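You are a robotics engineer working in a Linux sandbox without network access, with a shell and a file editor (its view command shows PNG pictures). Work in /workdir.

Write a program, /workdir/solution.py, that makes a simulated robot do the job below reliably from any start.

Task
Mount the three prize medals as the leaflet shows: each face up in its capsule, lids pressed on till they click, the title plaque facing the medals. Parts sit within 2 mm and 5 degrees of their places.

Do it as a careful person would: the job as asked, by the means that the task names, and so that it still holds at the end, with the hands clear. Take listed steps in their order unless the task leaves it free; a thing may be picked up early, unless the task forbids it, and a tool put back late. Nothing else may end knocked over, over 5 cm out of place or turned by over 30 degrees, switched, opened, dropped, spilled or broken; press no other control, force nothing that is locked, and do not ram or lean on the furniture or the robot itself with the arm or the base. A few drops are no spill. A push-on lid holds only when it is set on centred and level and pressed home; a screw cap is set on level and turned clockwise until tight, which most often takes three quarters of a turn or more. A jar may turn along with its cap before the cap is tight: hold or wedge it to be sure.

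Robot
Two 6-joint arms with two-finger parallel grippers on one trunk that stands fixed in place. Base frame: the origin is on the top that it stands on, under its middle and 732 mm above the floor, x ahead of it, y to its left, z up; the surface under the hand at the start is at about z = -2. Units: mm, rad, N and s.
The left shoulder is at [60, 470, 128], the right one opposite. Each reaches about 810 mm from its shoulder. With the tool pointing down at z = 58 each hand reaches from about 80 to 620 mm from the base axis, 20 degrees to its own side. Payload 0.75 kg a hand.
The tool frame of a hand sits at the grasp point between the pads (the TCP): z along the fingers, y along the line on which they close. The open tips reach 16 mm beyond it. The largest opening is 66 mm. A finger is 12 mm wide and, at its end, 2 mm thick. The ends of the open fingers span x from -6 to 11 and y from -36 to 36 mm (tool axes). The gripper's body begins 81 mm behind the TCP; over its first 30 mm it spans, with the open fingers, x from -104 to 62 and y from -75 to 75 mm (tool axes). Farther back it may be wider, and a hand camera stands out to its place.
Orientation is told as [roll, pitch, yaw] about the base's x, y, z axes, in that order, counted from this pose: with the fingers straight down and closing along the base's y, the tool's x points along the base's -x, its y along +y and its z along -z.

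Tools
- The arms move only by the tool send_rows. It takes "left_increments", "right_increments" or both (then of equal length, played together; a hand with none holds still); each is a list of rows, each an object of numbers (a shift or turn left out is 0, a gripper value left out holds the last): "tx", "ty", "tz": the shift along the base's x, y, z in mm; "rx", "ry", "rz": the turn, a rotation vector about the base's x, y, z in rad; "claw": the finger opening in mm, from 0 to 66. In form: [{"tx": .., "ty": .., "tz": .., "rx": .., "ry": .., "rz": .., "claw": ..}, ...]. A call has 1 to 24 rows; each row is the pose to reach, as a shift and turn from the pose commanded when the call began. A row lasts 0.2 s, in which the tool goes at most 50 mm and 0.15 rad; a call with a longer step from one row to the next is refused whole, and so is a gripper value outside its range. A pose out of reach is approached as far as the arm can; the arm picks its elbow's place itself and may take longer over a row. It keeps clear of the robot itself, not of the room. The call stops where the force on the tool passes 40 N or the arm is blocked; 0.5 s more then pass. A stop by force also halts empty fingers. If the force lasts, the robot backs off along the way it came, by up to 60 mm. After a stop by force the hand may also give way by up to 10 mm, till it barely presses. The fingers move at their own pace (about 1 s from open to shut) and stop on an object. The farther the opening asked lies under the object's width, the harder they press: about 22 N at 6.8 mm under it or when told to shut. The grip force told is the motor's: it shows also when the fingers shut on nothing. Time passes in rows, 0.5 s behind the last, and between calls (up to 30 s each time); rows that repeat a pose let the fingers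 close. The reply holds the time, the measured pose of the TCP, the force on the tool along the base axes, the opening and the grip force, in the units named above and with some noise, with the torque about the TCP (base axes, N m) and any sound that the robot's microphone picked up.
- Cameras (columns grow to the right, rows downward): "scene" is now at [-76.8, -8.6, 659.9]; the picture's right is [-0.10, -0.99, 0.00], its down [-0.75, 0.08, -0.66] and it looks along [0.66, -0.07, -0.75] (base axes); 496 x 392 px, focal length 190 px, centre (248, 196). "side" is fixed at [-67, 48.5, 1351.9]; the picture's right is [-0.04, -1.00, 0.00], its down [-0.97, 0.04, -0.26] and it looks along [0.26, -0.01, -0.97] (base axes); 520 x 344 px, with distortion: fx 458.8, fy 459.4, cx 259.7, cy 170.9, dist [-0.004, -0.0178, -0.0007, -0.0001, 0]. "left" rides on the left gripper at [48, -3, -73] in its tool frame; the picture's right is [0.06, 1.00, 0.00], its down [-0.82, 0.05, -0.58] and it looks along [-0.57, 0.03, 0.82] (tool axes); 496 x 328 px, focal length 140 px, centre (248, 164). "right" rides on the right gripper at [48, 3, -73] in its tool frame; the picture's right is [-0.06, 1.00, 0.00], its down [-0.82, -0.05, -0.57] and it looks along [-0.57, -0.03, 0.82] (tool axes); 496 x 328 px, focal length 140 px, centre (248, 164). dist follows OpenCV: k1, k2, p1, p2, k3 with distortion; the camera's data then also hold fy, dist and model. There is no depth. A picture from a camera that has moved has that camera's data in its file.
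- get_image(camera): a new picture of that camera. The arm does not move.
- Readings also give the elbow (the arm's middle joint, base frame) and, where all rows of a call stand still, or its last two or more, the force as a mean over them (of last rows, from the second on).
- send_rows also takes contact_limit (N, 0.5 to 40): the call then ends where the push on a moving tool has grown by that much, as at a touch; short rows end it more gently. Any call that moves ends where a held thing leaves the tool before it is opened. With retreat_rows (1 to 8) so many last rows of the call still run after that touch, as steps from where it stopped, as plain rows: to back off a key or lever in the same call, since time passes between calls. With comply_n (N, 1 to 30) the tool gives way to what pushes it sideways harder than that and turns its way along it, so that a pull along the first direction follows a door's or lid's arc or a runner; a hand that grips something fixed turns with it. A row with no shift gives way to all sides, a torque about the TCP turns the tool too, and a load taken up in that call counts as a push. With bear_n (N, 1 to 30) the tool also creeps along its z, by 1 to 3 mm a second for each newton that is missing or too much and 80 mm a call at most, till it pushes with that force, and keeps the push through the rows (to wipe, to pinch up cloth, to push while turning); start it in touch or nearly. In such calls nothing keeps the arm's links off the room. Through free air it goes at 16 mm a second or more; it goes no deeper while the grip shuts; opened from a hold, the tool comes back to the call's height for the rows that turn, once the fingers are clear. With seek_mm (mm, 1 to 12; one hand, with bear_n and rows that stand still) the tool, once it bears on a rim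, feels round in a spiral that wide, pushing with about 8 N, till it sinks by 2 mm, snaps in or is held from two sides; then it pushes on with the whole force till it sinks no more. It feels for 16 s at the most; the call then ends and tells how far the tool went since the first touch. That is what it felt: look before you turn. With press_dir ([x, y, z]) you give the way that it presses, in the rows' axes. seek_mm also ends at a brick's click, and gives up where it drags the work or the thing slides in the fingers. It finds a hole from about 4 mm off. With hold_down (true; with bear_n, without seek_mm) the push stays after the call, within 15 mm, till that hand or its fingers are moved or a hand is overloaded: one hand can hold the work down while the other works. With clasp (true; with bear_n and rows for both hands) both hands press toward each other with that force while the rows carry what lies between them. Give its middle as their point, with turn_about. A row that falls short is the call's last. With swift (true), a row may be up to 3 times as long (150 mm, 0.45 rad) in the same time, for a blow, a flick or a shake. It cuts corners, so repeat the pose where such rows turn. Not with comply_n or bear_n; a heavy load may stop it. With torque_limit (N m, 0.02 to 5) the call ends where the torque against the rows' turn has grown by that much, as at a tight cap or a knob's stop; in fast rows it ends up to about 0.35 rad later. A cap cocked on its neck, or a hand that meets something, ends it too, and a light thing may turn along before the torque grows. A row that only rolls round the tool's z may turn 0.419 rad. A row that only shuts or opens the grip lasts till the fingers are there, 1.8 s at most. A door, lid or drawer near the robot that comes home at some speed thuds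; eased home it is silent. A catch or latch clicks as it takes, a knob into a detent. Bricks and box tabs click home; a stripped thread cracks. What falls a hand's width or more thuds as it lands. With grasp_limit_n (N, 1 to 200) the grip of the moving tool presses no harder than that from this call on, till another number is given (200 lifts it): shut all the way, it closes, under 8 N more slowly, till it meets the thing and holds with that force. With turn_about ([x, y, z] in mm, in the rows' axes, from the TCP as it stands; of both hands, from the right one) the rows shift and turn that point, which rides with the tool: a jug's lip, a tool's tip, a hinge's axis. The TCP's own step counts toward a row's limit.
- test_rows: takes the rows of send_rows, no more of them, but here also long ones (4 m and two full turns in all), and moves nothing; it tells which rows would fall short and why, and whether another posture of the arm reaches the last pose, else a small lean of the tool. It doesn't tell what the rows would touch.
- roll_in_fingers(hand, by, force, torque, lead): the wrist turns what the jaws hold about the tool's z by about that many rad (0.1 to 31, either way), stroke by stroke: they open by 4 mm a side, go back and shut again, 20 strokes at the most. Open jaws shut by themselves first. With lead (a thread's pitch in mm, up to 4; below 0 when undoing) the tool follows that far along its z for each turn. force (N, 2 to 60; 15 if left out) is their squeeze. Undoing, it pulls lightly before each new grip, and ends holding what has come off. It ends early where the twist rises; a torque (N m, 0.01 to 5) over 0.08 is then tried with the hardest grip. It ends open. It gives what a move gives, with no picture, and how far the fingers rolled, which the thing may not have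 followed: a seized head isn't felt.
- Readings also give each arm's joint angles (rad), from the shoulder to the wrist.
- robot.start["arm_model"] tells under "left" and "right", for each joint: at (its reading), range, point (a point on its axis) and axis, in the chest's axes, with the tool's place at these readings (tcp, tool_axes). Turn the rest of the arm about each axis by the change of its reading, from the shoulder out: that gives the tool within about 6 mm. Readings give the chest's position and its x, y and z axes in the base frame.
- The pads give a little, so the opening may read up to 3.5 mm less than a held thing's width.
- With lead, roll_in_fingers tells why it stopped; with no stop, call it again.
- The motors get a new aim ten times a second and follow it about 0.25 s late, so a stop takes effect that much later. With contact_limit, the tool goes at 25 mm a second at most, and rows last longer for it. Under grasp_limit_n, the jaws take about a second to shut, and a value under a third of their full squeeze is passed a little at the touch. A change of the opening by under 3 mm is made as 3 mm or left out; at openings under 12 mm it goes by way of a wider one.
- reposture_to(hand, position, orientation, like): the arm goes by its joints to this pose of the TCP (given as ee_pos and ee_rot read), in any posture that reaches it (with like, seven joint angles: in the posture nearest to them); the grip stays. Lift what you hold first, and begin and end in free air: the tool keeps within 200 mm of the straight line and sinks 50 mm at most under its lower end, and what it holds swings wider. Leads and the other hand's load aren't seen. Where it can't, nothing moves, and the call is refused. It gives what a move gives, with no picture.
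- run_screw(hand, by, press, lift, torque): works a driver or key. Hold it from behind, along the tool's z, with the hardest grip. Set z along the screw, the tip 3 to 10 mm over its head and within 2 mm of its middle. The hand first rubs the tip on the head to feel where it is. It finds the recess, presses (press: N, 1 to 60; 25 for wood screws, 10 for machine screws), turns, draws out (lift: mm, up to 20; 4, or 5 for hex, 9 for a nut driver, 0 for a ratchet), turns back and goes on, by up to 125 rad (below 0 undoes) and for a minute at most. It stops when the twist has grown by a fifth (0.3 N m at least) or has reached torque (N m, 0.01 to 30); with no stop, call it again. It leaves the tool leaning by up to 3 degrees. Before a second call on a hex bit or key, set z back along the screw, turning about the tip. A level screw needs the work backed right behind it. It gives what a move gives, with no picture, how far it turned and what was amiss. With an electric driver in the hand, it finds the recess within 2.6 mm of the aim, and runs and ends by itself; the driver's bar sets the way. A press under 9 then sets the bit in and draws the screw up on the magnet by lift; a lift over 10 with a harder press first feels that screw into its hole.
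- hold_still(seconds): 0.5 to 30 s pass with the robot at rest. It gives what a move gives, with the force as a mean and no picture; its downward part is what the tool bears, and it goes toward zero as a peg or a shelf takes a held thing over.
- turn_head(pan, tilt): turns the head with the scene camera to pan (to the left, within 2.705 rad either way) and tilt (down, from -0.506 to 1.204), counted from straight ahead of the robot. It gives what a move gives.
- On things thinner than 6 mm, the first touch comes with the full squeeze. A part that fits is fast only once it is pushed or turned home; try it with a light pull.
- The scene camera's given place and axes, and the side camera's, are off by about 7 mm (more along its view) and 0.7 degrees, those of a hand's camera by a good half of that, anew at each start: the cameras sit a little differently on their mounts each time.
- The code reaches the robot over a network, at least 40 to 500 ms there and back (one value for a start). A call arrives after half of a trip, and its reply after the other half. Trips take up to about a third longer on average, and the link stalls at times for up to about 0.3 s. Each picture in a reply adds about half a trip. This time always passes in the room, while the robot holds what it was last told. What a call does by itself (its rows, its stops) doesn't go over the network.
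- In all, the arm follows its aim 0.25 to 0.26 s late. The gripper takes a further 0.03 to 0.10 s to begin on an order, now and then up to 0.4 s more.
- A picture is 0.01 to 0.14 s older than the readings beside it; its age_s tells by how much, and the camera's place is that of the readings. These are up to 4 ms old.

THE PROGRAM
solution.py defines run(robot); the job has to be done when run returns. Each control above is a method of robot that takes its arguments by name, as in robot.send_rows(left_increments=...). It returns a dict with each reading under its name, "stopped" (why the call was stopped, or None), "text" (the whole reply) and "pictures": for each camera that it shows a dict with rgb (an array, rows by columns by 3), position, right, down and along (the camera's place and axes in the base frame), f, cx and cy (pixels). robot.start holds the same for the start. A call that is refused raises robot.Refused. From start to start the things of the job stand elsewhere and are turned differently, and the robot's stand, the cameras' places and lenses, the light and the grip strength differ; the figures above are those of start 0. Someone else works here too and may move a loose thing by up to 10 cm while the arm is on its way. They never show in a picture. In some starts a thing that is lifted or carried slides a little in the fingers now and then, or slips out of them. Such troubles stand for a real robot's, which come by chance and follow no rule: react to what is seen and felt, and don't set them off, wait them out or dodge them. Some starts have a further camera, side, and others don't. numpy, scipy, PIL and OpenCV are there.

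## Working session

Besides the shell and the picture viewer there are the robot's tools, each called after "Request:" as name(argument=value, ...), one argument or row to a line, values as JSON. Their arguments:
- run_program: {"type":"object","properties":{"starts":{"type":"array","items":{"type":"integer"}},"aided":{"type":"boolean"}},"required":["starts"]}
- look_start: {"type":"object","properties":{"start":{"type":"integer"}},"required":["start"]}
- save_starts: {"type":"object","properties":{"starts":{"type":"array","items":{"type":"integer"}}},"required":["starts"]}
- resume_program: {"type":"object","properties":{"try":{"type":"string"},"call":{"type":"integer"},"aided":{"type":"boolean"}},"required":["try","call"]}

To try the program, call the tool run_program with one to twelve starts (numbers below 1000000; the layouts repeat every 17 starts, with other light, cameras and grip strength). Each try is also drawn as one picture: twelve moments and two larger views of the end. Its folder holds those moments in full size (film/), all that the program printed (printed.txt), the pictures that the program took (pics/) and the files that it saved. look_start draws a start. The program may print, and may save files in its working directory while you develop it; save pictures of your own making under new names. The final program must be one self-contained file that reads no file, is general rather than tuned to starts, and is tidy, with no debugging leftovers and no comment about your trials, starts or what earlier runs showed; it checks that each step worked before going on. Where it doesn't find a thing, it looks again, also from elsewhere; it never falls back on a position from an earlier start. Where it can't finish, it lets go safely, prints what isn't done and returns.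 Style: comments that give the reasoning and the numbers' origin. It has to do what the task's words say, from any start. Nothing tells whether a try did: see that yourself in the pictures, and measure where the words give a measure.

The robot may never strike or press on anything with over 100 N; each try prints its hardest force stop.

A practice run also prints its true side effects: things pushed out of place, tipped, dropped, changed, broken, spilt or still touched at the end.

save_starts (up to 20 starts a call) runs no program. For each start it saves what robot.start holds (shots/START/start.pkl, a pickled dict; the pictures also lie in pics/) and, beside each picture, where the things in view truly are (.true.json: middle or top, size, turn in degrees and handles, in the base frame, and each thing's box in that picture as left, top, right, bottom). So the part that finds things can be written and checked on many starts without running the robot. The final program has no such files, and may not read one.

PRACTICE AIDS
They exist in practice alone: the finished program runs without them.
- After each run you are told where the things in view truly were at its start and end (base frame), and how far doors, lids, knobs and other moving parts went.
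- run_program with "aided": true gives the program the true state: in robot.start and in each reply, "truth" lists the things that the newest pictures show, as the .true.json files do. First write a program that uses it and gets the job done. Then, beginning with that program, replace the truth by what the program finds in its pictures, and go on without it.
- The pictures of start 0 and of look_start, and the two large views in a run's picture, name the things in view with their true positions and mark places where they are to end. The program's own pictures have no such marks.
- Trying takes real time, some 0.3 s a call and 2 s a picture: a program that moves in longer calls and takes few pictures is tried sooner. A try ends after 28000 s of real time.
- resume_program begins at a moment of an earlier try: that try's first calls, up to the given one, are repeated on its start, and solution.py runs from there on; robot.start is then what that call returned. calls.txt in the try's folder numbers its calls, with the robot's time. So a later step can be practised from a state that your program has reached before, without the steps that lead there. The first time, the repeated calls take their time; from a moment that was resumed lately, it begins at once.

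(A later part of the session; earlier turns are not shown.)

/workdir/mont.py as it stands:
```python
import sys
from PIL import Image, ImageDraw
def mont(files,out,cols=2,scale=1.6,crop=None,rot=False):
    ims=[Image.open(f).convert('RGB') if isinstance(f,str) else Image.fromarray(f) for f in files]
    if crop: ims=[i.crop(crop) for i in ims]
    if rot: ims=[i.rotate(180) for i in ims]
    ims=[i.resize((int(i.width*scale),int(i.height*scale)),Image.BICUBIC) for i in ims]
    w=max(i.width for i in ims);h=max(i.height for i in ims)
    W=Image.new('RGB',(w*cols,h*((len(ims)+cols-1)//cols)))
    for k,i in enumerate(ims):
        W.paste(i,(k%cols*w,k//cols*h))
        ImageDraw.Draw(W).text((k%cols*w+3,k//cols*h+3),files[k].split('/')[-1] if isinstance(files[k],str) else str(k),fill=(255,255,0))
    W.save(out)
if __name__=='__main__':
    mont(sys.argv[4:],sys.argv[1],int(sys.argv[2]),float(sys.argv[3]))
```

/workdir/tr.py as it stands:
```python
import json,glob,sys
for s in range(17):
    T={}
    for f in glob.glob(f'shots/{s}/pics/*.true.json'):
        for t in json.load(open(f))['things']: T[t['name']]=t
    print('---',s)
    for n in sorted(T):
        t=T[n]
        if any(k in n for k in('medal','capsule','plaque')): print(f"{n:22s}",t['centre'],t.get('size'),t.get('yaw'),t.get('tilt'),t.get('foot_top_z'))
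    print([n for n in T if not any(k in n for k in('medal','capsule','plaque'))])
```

View /workdir/v/a.png

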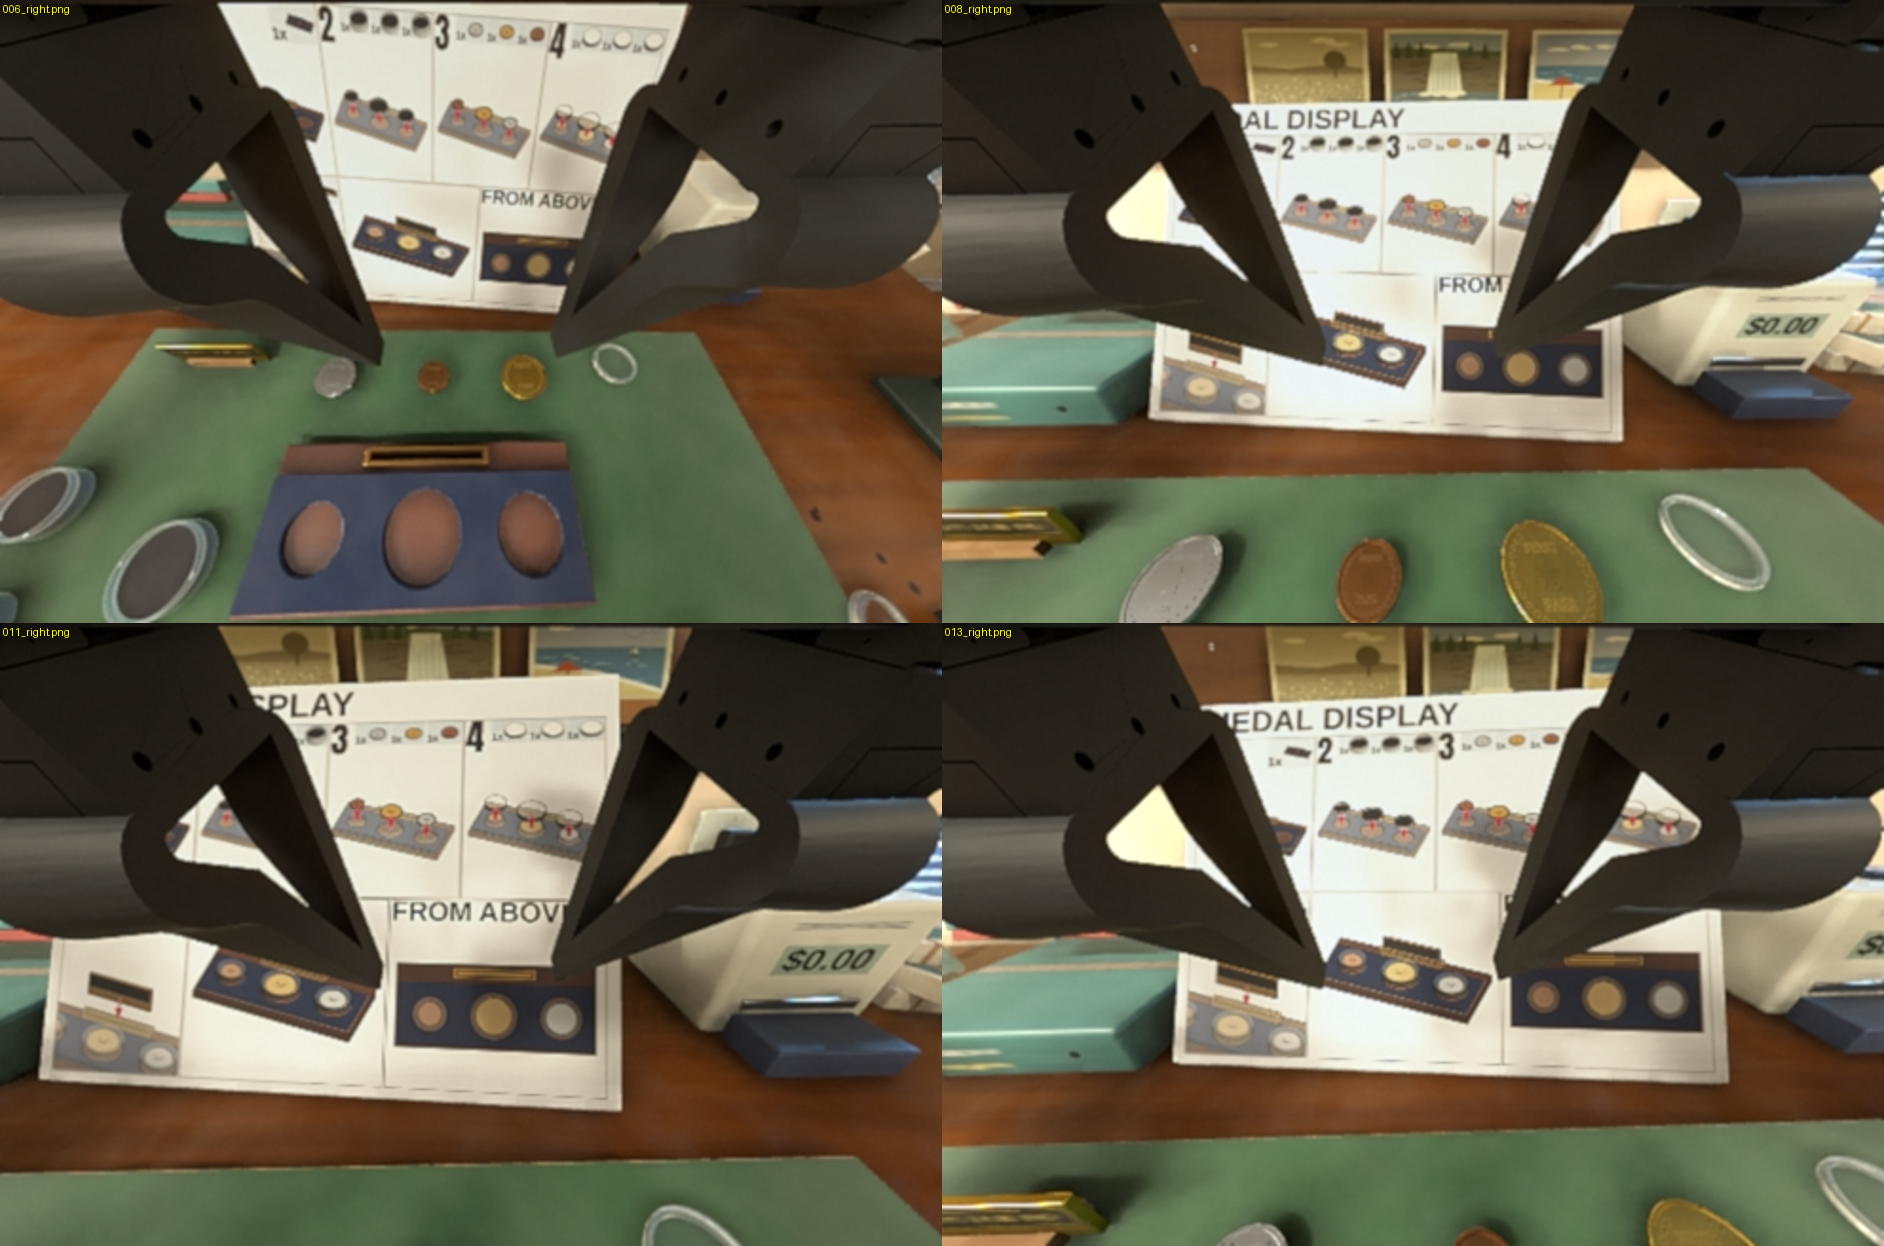

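View /workdir/v/b.png

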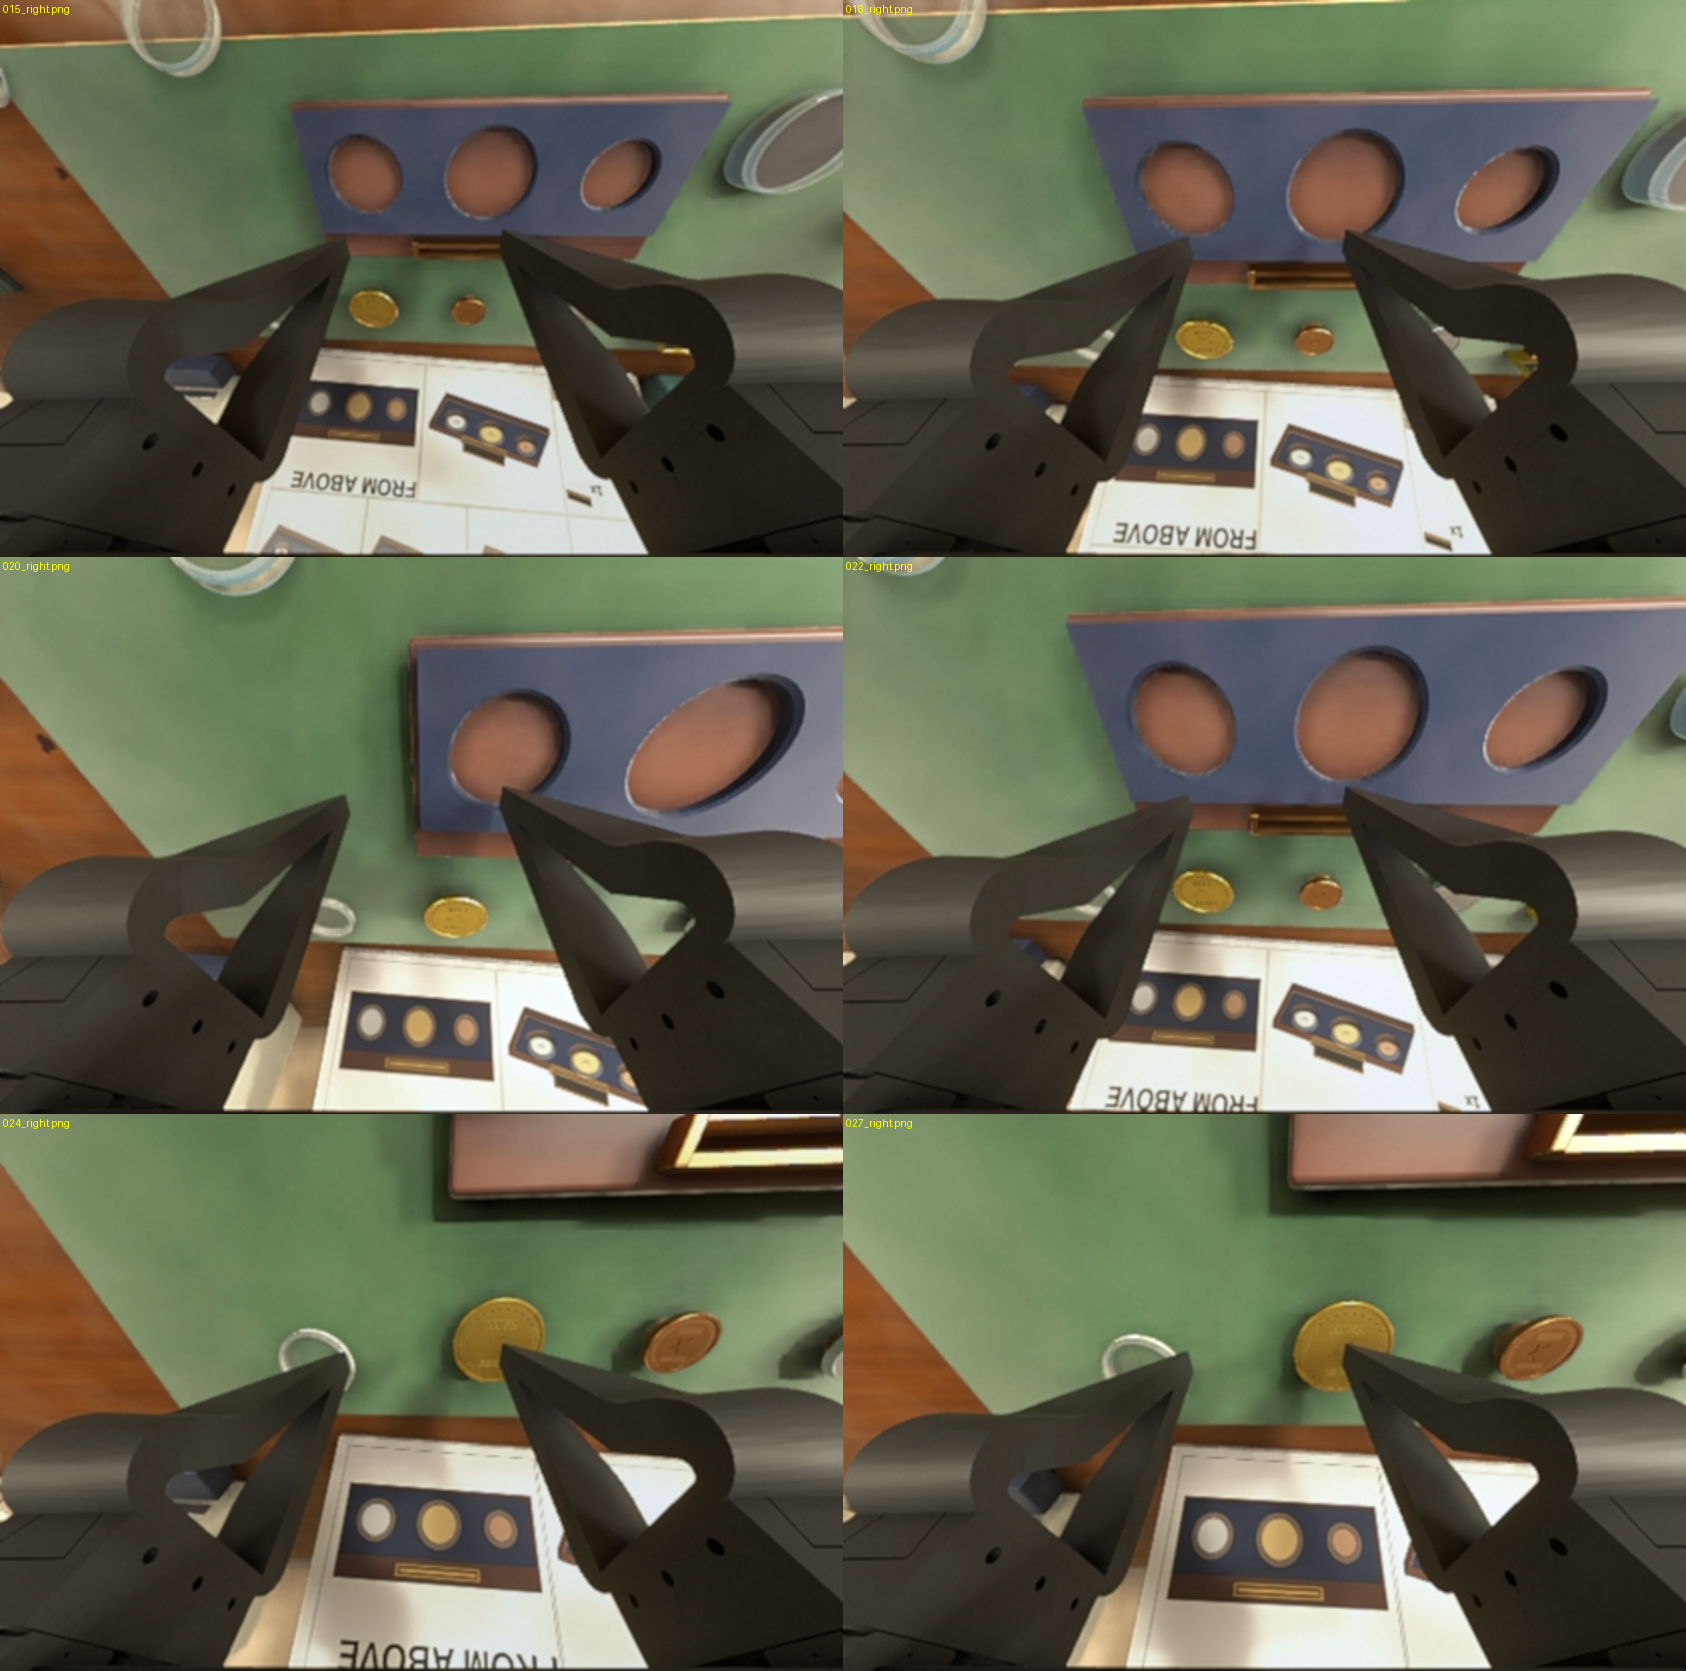

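View /workdir/v/c.png

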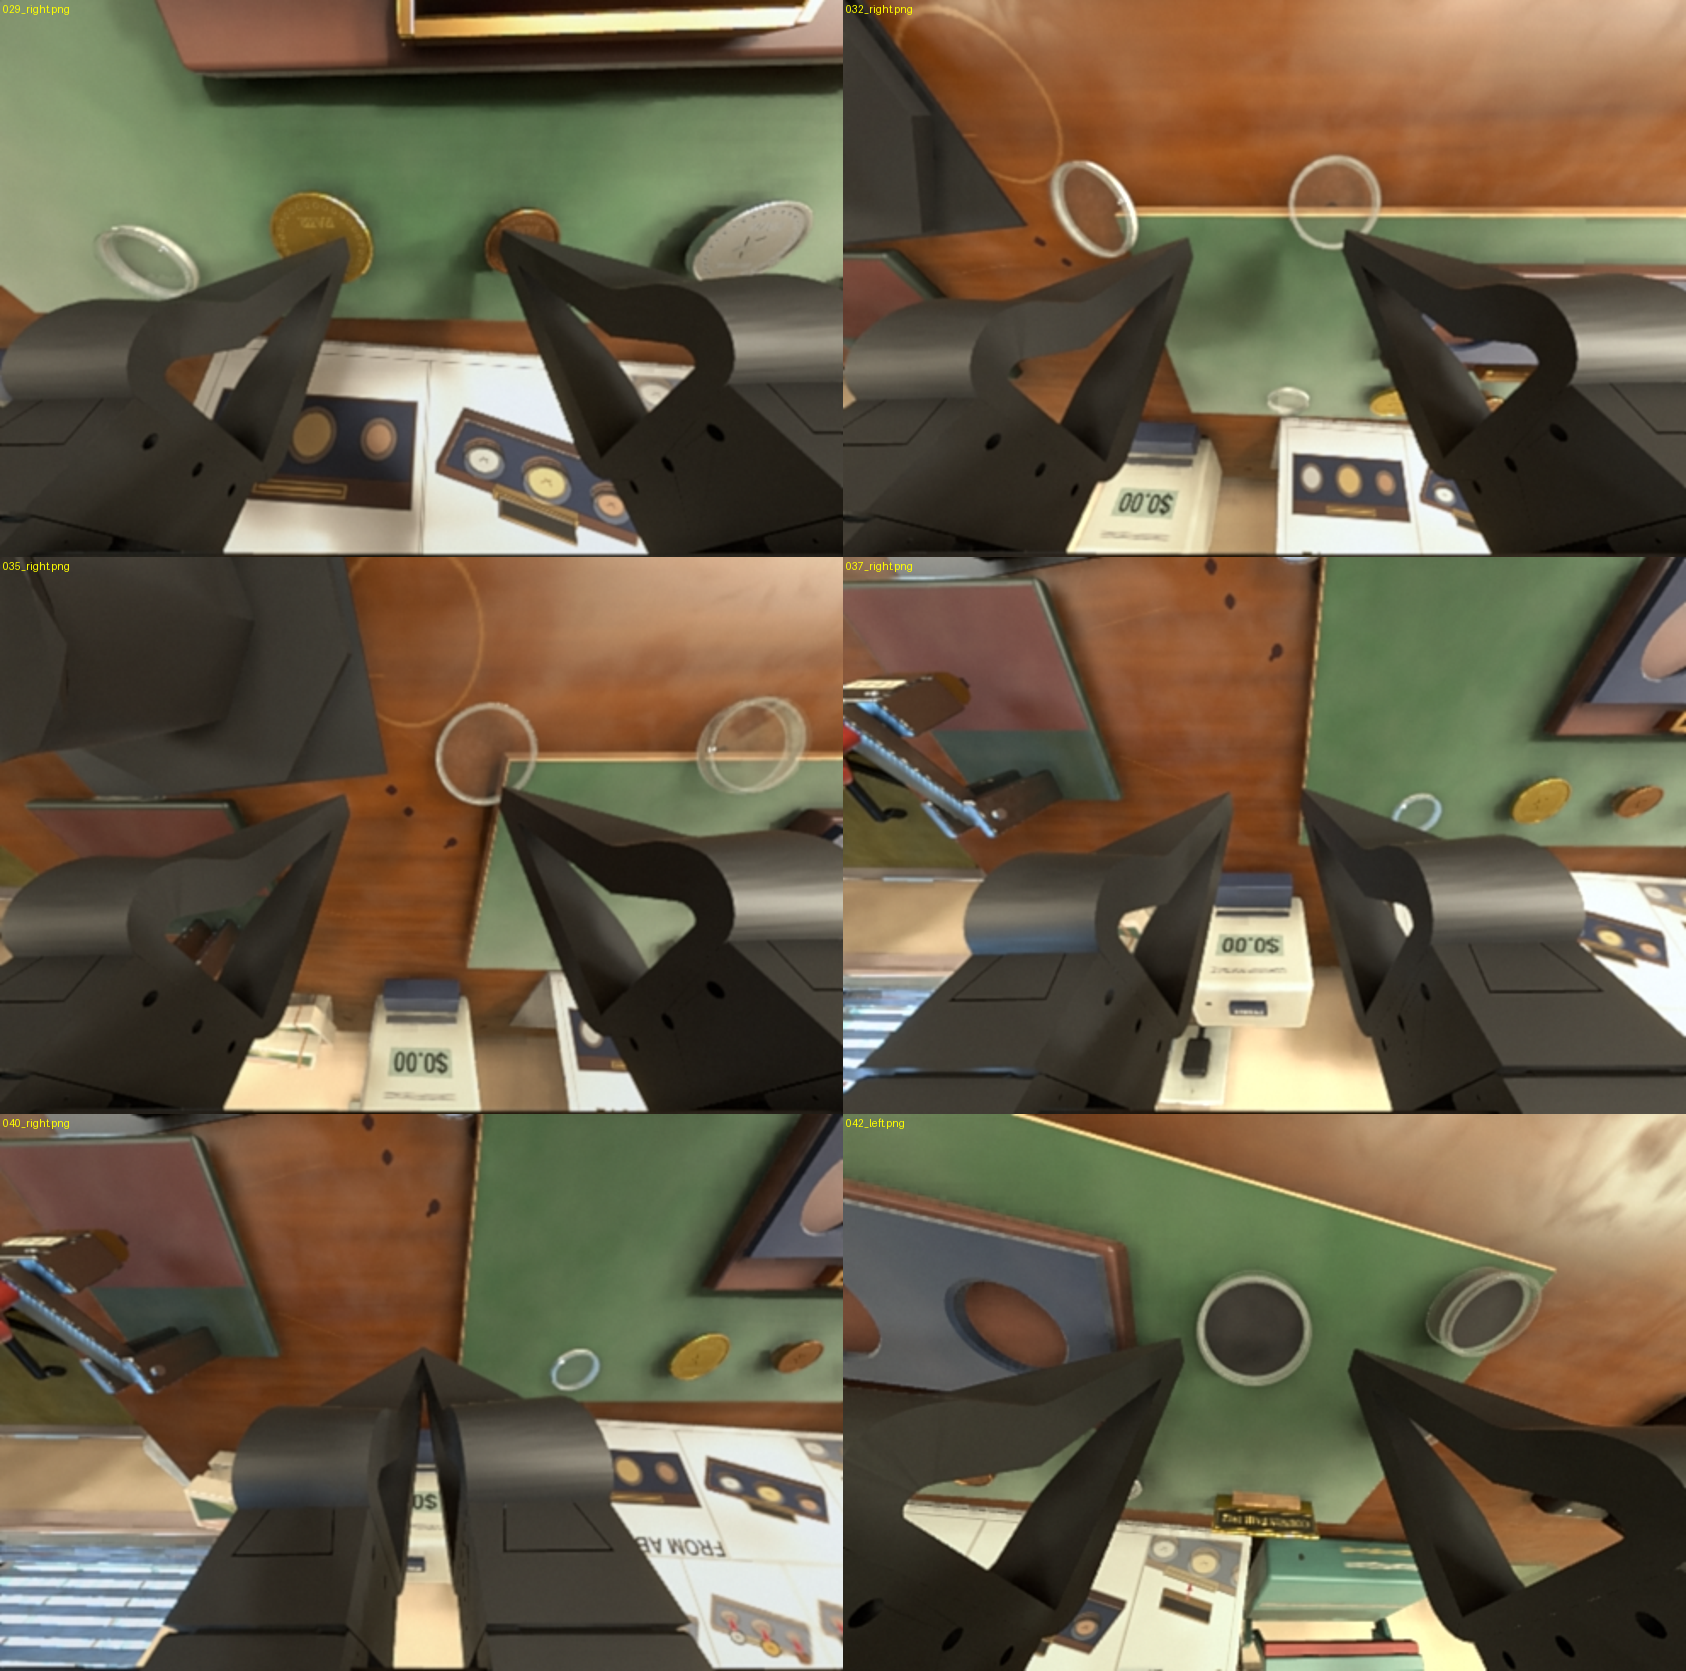

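View /workdir/v/d.png

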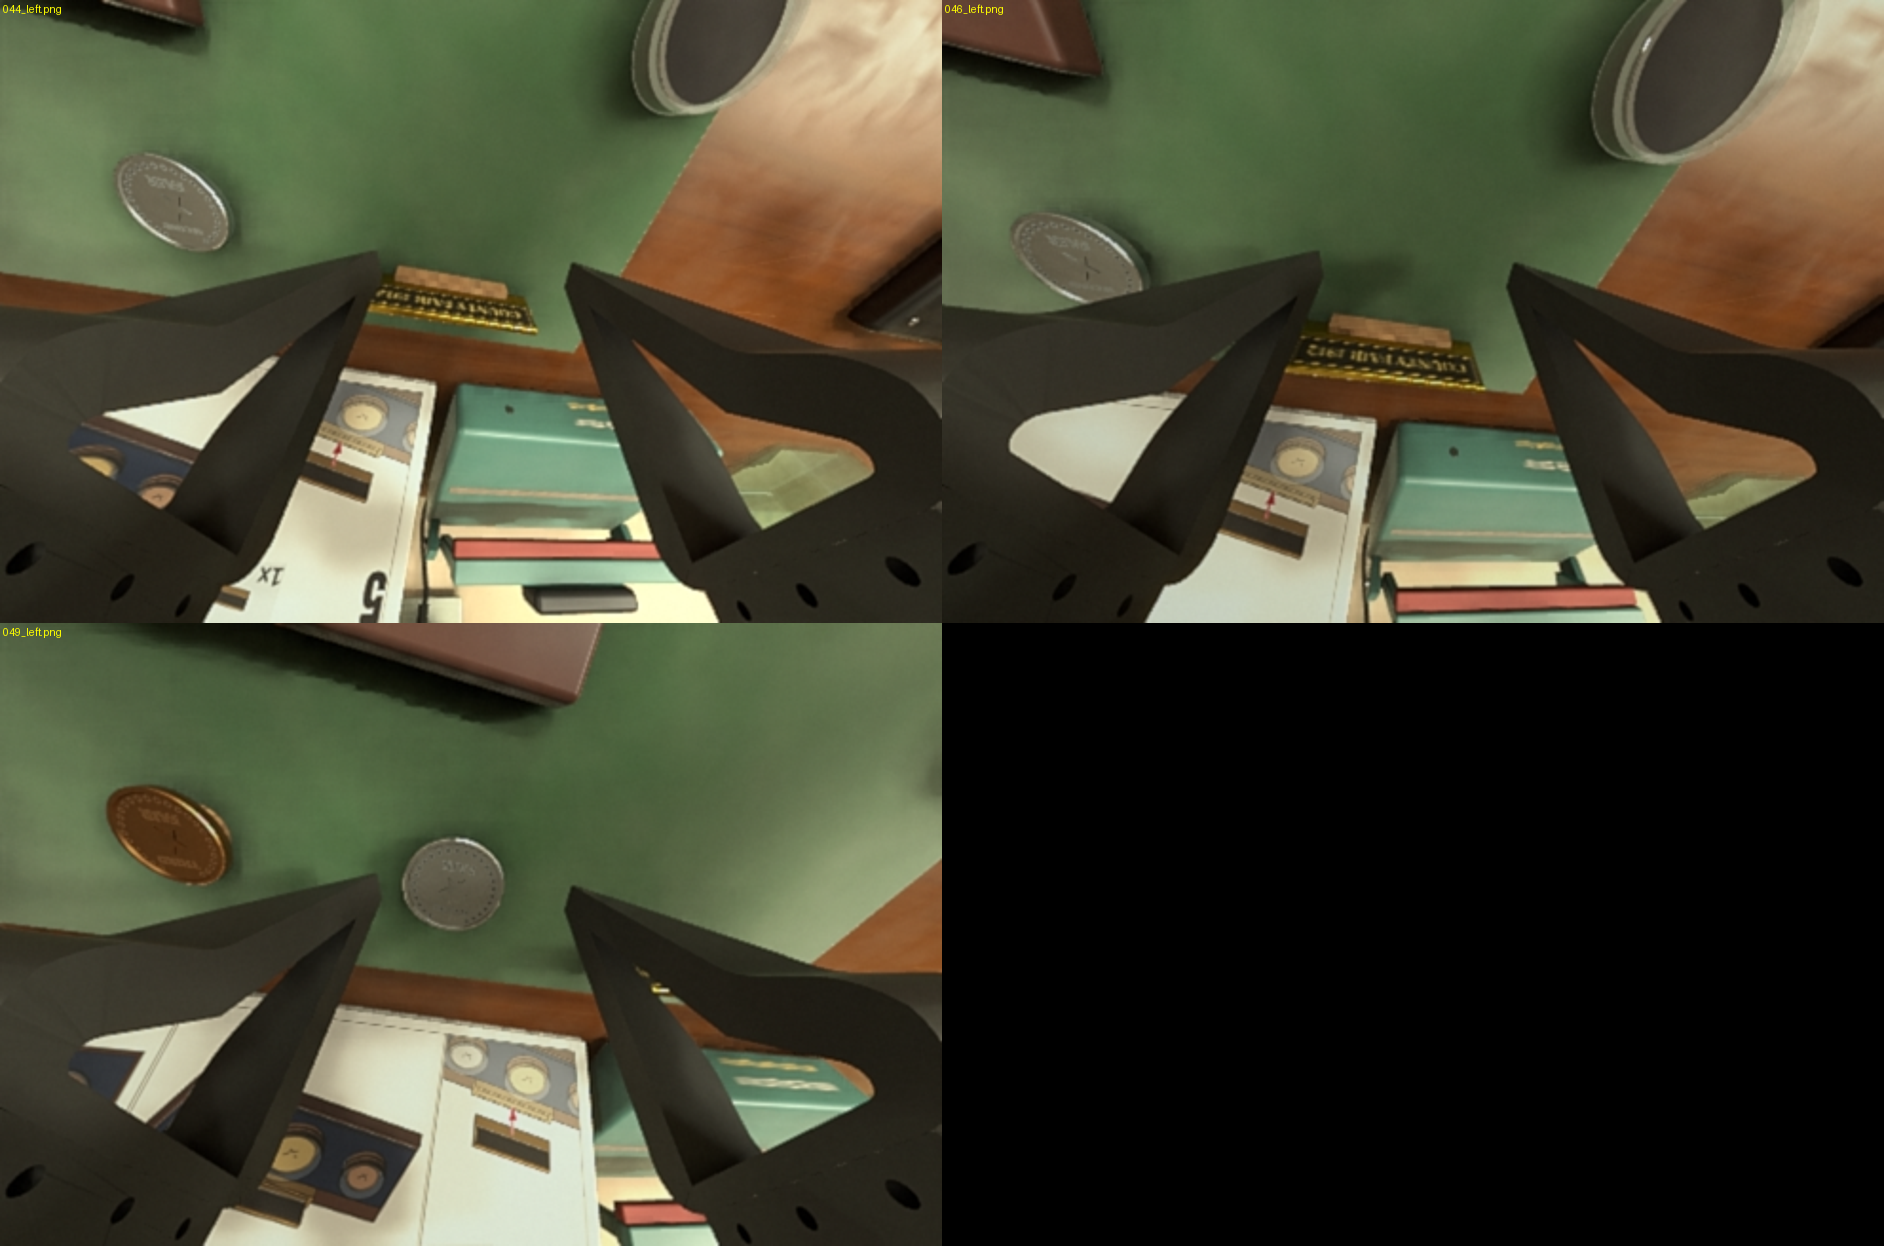

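```bash
cd /workdir
cat > kin.py <<'E'
import numpy as np
from scipy.spatial.transform import Rotation as Rot
DOWN=np.diag([-1.,1,-1])
def rv(w): return Rot.from_rotvec(w).as_matrix()
def lg(R): return Rot.from_matrix(R).as_rotvec()
def T(R,p):
    M=np.eye(4); M[:3,:3]=R; M[:3,3]=p; return M
IDX=[0,1,3,4,5,6]
class Kin:
    def __init__(s,start,h):
        m=start['arm_model'][h]; c=np.array(start['chest position'])
        s.q0=np.array(m['at'])[IDX]; s.pt=np.array(m['point'])[IDX]+c
        a=np.array(m['axis'])[IDX]; s.ax=a/np.linalg.norm(a,axis=1)[:,None]
        s.M=T(Rot.from_matrix(np.array(m['tool_axes']).T).as_matrix(),np.array(m['tcp'])+c)
    def fk(s,q,jac=False):
        A=np.eye(4); P=[];W=[]
        for p,a,d in zip(s.pt,s.ax,q-s.q0):
            P.append(A[:3,:3]@p+A[:3,3]); W.append(A[:3,:3]@a)
            R=rv(a*d); A=A@T(R,p-R@p)
        A=A@s.M
        if not jac: return A
        P=np.array(P);W=np.array(W)
        return A,np.vstack([np.cross(W,A[:3,3]-P).T,W.T]),P,W
    def ik(s,G,q):
        q=np.array(q,float)
        for i in range(30):
            A,J,_,_=s.fk(q,True)
            e=np.r_[G[:3,3]-A[:3,3],lg(G[:3,:3]@A[:3,:3].T)]
            d=np.linalg.solve(J,e); q+=d*min(1,.3/max(abs(d).max(),1e-9))
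            if abs(d).max()<1e-6: break
        return q
def rpose(r,h): return T(Rot.from_euler('xyz',r[h+'_ee_rot']).as_matrix()@DOWN,r[h+'_ee_pos'])
E
python3 - <<'E'
import pickle
from kin import *
np.set_printoptions(precision=3,suppress=True,linewidth=150)
s=pickle.load(open('shots/0/start.pkl','rb'))
L=pickle.load(open('runs/003_start0/log.pkl','rb'))
for h in('left','right'):
  K=Kin(s,h)
  for t,r in L[::5]:
    if t=='go':
        q=np.array(r[h+'_joint angles'])[IDX]; A=K.fk(q); B=rpose(r,h)
        print(h,A[:3,3]-B[:3,3],lg(A[:3,:3]@B[:3,:3].T),K.ik(B,q)-q)
# camera mount
for h in('left','right'):
  for st in (0,1,2):
    s=pickle.load(open(f'shots/{st}/start.pkl','rb'))
    p=s['pictures'][h]; C=T(np.array([p['right'],p['down'],p['along']]).T,p['position'])
    print((np.linalg.inv(rpose(s,h))@C)[:3].T.ravel())
E
cat kin.py > solution.py; cat >> solution.py <<'E'
import pickle
def run(robot):
    LOG=[]
    rng=np.random.default_rng(0)
    cmd={h:rpose(robot.start,h) for h in('left','right')}
    def go(h,G,n=None,hold=0,tag='',**k):
        A=cmd[h]; d=G[:3,3]-A[:3,3]; w=lg(G[:3,:3]@A[:3,:3].T)
        n=n or int(max(np.linalg.norm(d)/40,np.linalg.norm(w)/0.12))+1
        rows=[dict(zip(('tx','ty','tz','rx','ry','rz'),map(float,np.r_[d,w]*min(i+1,n)/n))) for i in range(n+hold)]
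        r=robot.send_rows(**{h+'_increments':rows},**k); cmd[h]=G.copy()
        if 'reach' in r['text']: print(r['text'])
        LOG.append((tag,h,G.copy(),r)); return r
    for h,sg in (('right',-1),('left',1)):
        K=Kin(robot.start,h)
        G=T(rv([0,0,-sg*0.8])@DOWN,[290,sg*30,120])
        if h=='right': go('left',T(DOWN,[300,400,200]))
        go(h,G,tag='a')
        for i in range(3):
            r=robot.hold_still(seconds=2); LOG.append(('hold',h,G.copy(),r))
        q0=K.ik(G,np.array(r[h+'_joint angles'])[IDX])
        amp=np.array([.04,.03,.03,.08,.06,.08])
        for f in list(np.arange(0,1,.125))+list(np.arange(1,-1,-.125))+list(np.arange(-1,0.01,.125)):
            go(h,K.fk(q0+amp*f),tag='tri')
        for i in range(15):
            go(h,K.fk(q0+amp*rng.uniform(-1,1,6)),tag='rnd',hold=2)
        go(h,T(DOWN,[300,sg*400,200]))
    pickle.dump((robot.start,LOG),open('log.pkl','wb'))
E
```

```text
left [ 0.132  0.076 -0.292] [ 0.     0.001 -0.001] [ 0.    -0.001 -0.    -0.     0.     0.001]
left [-0.044  0.052  0.276] [-0.001  0.     0.   ] [ 0.001  0.     0.    -0.001 -0.001  0.001]
left [-0.044  0.052  0.276] [-0.001  0.     0.   ] [ 0.001  0.     0.    -0.001 -0.001  0.001]
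left [-0.026 -0.073  0.224] [-0.001 -0.001 -0.001] [-0.     0.001 -0.001 -0.     0.001  0.001]
right [0.38  0.207 0.497] [ 0.     0.    -0.002] [ 0.    -0.001  0.003 -0.    -0.002 -0.002]
right [ 0.229 -0.144  0.597] [ 0.001  0.    -0.001] [ 0.001 -0.007  0.016 -0.    -0.008  0.003]
right [ 0.31  -0.242  0.192] [-0.001 -0.    -0.   ] [ 0.    -0.     0.001  0.001 -0.002 -0.   ]
right [ 0.09  -0.065 -0.159] [-0.     0.001 -0.   ] [ 0.    -0.001  0.    -0.    -0.001  0.   ]
[  0.06    0.998  -0.     -0.817   0.049  -0.575  -0.574   0.035   0.818  47.4    -2.877 -73.635]
[  0.06    0.998   0.     -0.817   0.049  -0.575  -0.574   0.034   0.818  47.574  -2.764 -73.494]
[  0.06    0.998  -0.     -0.817   0.049  -0.574  -0.573   0.035   0.819  47.501  -2.777 -73.632]
[ -0.058   0.998  -0.     -0.817  -0.048  -0.575  -0.574  -0.033   0.818  48.736   3.34  -73.307]
[ -0.06    0.998  -0.001  -0.816  -0.05   -0.576  -0.575  -0.034   0.817  48.503   3.394 -73.804]
[ -0.06    0.998   0.001  -0.817  -0.049  -0.574  -0.573  -0.035   0.819  48.856   3.2   -73.59 ]
```

Request:
run_program(
  starts=[1],
)

```text
start 1: the program ran to its end; ended at 131 s after 107 calls; force stops 0; side effects: none; picture: runs/004_start1/film.png
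truly, at the start (base frame, mm): small capsule cup middle [173.0, 211.0, 6.0], turned -27.0 degrees; bronze prize medal middle [371.0, -68.0, 16.0], turned -92.0 degrees; large capsule cup middle [331.0, 191.0, 13.0], turned -10.0 degrees; gold prize medal middle [368.0, -158.0, 16.0], turned -92.0 degrees; medium capsule cup middle [253.0, 256.0, 9.0], turned -89.0 degrees; silver prize medal middle [374.0, 27.0, 16.0], turned -92.0 degrees; title plaque middle [401.0, 146.0, 21.0], turned -92.0 degrees; small capsule lid middle [332.0, -234.0, 9.0], turned 131.0 degrees; large capsule lid middle [204.0, -383.0, 6.0], turned 56.0 degrees; medium capsule lid middle [170.0, -241.0, 7.0], turned 43.0 degrees; postage printer print key middle [546.0, -439.0, 121.0], slid to -0.0 (shut 0.0, open 3.0); postage printer middle [558.0, -439.0, 53.0], turned -92.0 degrees; numbering press knob middle [273.0, -640.0, 66.0], turned to -0.0 degrees (shut 0.0, open 18.0); sleeve heat sealer bar middle [591.0, 270.0, 87.0], turned to -0.0 degrees (shut 0.0, open 24.0); numbering press middle [277.0, -640.0, 34.0], turned -92.0 degrees; library seal press lever middle [288.0, 510.0, 124.0], turned to -0.0 degrees (shut 0.0, open 26.0)
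truly, at the end (base frame, mm): small capsule cup middle [173.0, 211.0, 6.0], turned -27.0 degrees; bronze prize medal middle [371.0, -68.0, 16.0], turned -92.0 degrees; large capsule cup middle [331.0, 191.0, 13.0], turned -10.0 degrees; gold prize medal middle [368.0, -158.0, 16.0], turned -92.0 degrees; medium capsule cup middle [253.0, 256.0, 9.0], turned -89.0 degrees; silver prize medal middle [374.0, 27.0, 16.0], turned -92.0 degrees; title plaque middle [401.0, 146.0, 21.0], turned -92.0 degrees; small capsule lid middle [332.0, -234.0, 9.0], turned 131.0 degrees; large capsule lid middle [204.0, -383.0, 6.0], turned 56.0 degrees; medium capsule lid middle [170.0, -241.0, 7.0], turned 43.0 degrees; library seal press lever middle [288.0, 510.0, 124.0], turned to -0.0 degrees (shut 0.0, open 26.0); library seal press seal die middle [315.0, 509.0, 50.0], slid to -0.0 (shut 0.0, open 16.0); library seal press middle [315.0, 509.0, 41.0], turned -92.0 degrees; postage printer print key middle [546.0, -439.0, 121.0], slid to -0.0 (shut 0.0, open 3.0); numbering press knob middle [273.0, -640.0, 66.0], turned to -0.0 degrees (shut 0.0, open 18.0); coin counting bank zero key middle [527.0, 557.0, 71.0], slid to -0.0 (shut 0.0, open 3.0)
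truly, parts that move: postage printer print key slides from 0 (shut) to 3 (open) mm: -0 at the start, -0 to -0 on the way, -0 at the end; numbering press knob turns from 0 (shut) to 18 (open) degrees: -0 at the start, -0 to -0 on the way, -0 at the end; sleeve heat sealer bar turns from 0 (shut) to 24 (open) degrees: -0 at the start, -0 to -0 on the way, -0 at the end; library seal press lever turns from 0 (shut) to 26 (open) degrees: -0 at the start, -0 to -0 on the way, -0 at the end; library seal press seal die slides from 0 (shut) to 16 (open) mm: -0 at the start, -0 to -0 on the way, -0 at the end; coin counting bank zero key slides from 0 (shut) to 3 (open) mm: -0 at the start, -0 to -0 on the way, -0 at the end
```

Request:
save_starts(
  starts=[17,18,34,35,1000,2001,50003,777777],
)

```text
shots/17: start.pkl, pics/000_scene.true.json, pics/000_right.true.json, pics/000_left.true.json, pics/000_side.true.json
shots/18: start.pkl, pics/000_scene.true.json, pics/000_right.true.json, pics/000_left.true.json, pics/000_side.true.json
shots/34: start.pkl, pics/000_scene.true.json, pics/000_right.true.json, pics/000_left.true.json, pics/000_side.true.json
shots/35: start.pkl, pics/000_scene.true.json, pics/000_right.true.json, pics/000_left.true.json, pics/000_side.true.json
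shots/1000: start.pkl, pics/000_scene.true.json, pics/000_right.true.json, pics/000_left.true.json, pics/000_side.true.json
shots/2001: start.pkl, pics/000_scene.true.json, pics/000_right.true.json, pics/000_left.true.json, pics/000_side.true.json
shots/50003: start.pkl, pics/000_scene.true.json, pics/000_right.true.json, pics/000_left.true.json, pics/000_side.true.json
shots/777777: start.pkl, pics/000_scene.true.json, pics/000_right.true.json, pics/000_left.true.json, pics/000_side.true.json
```

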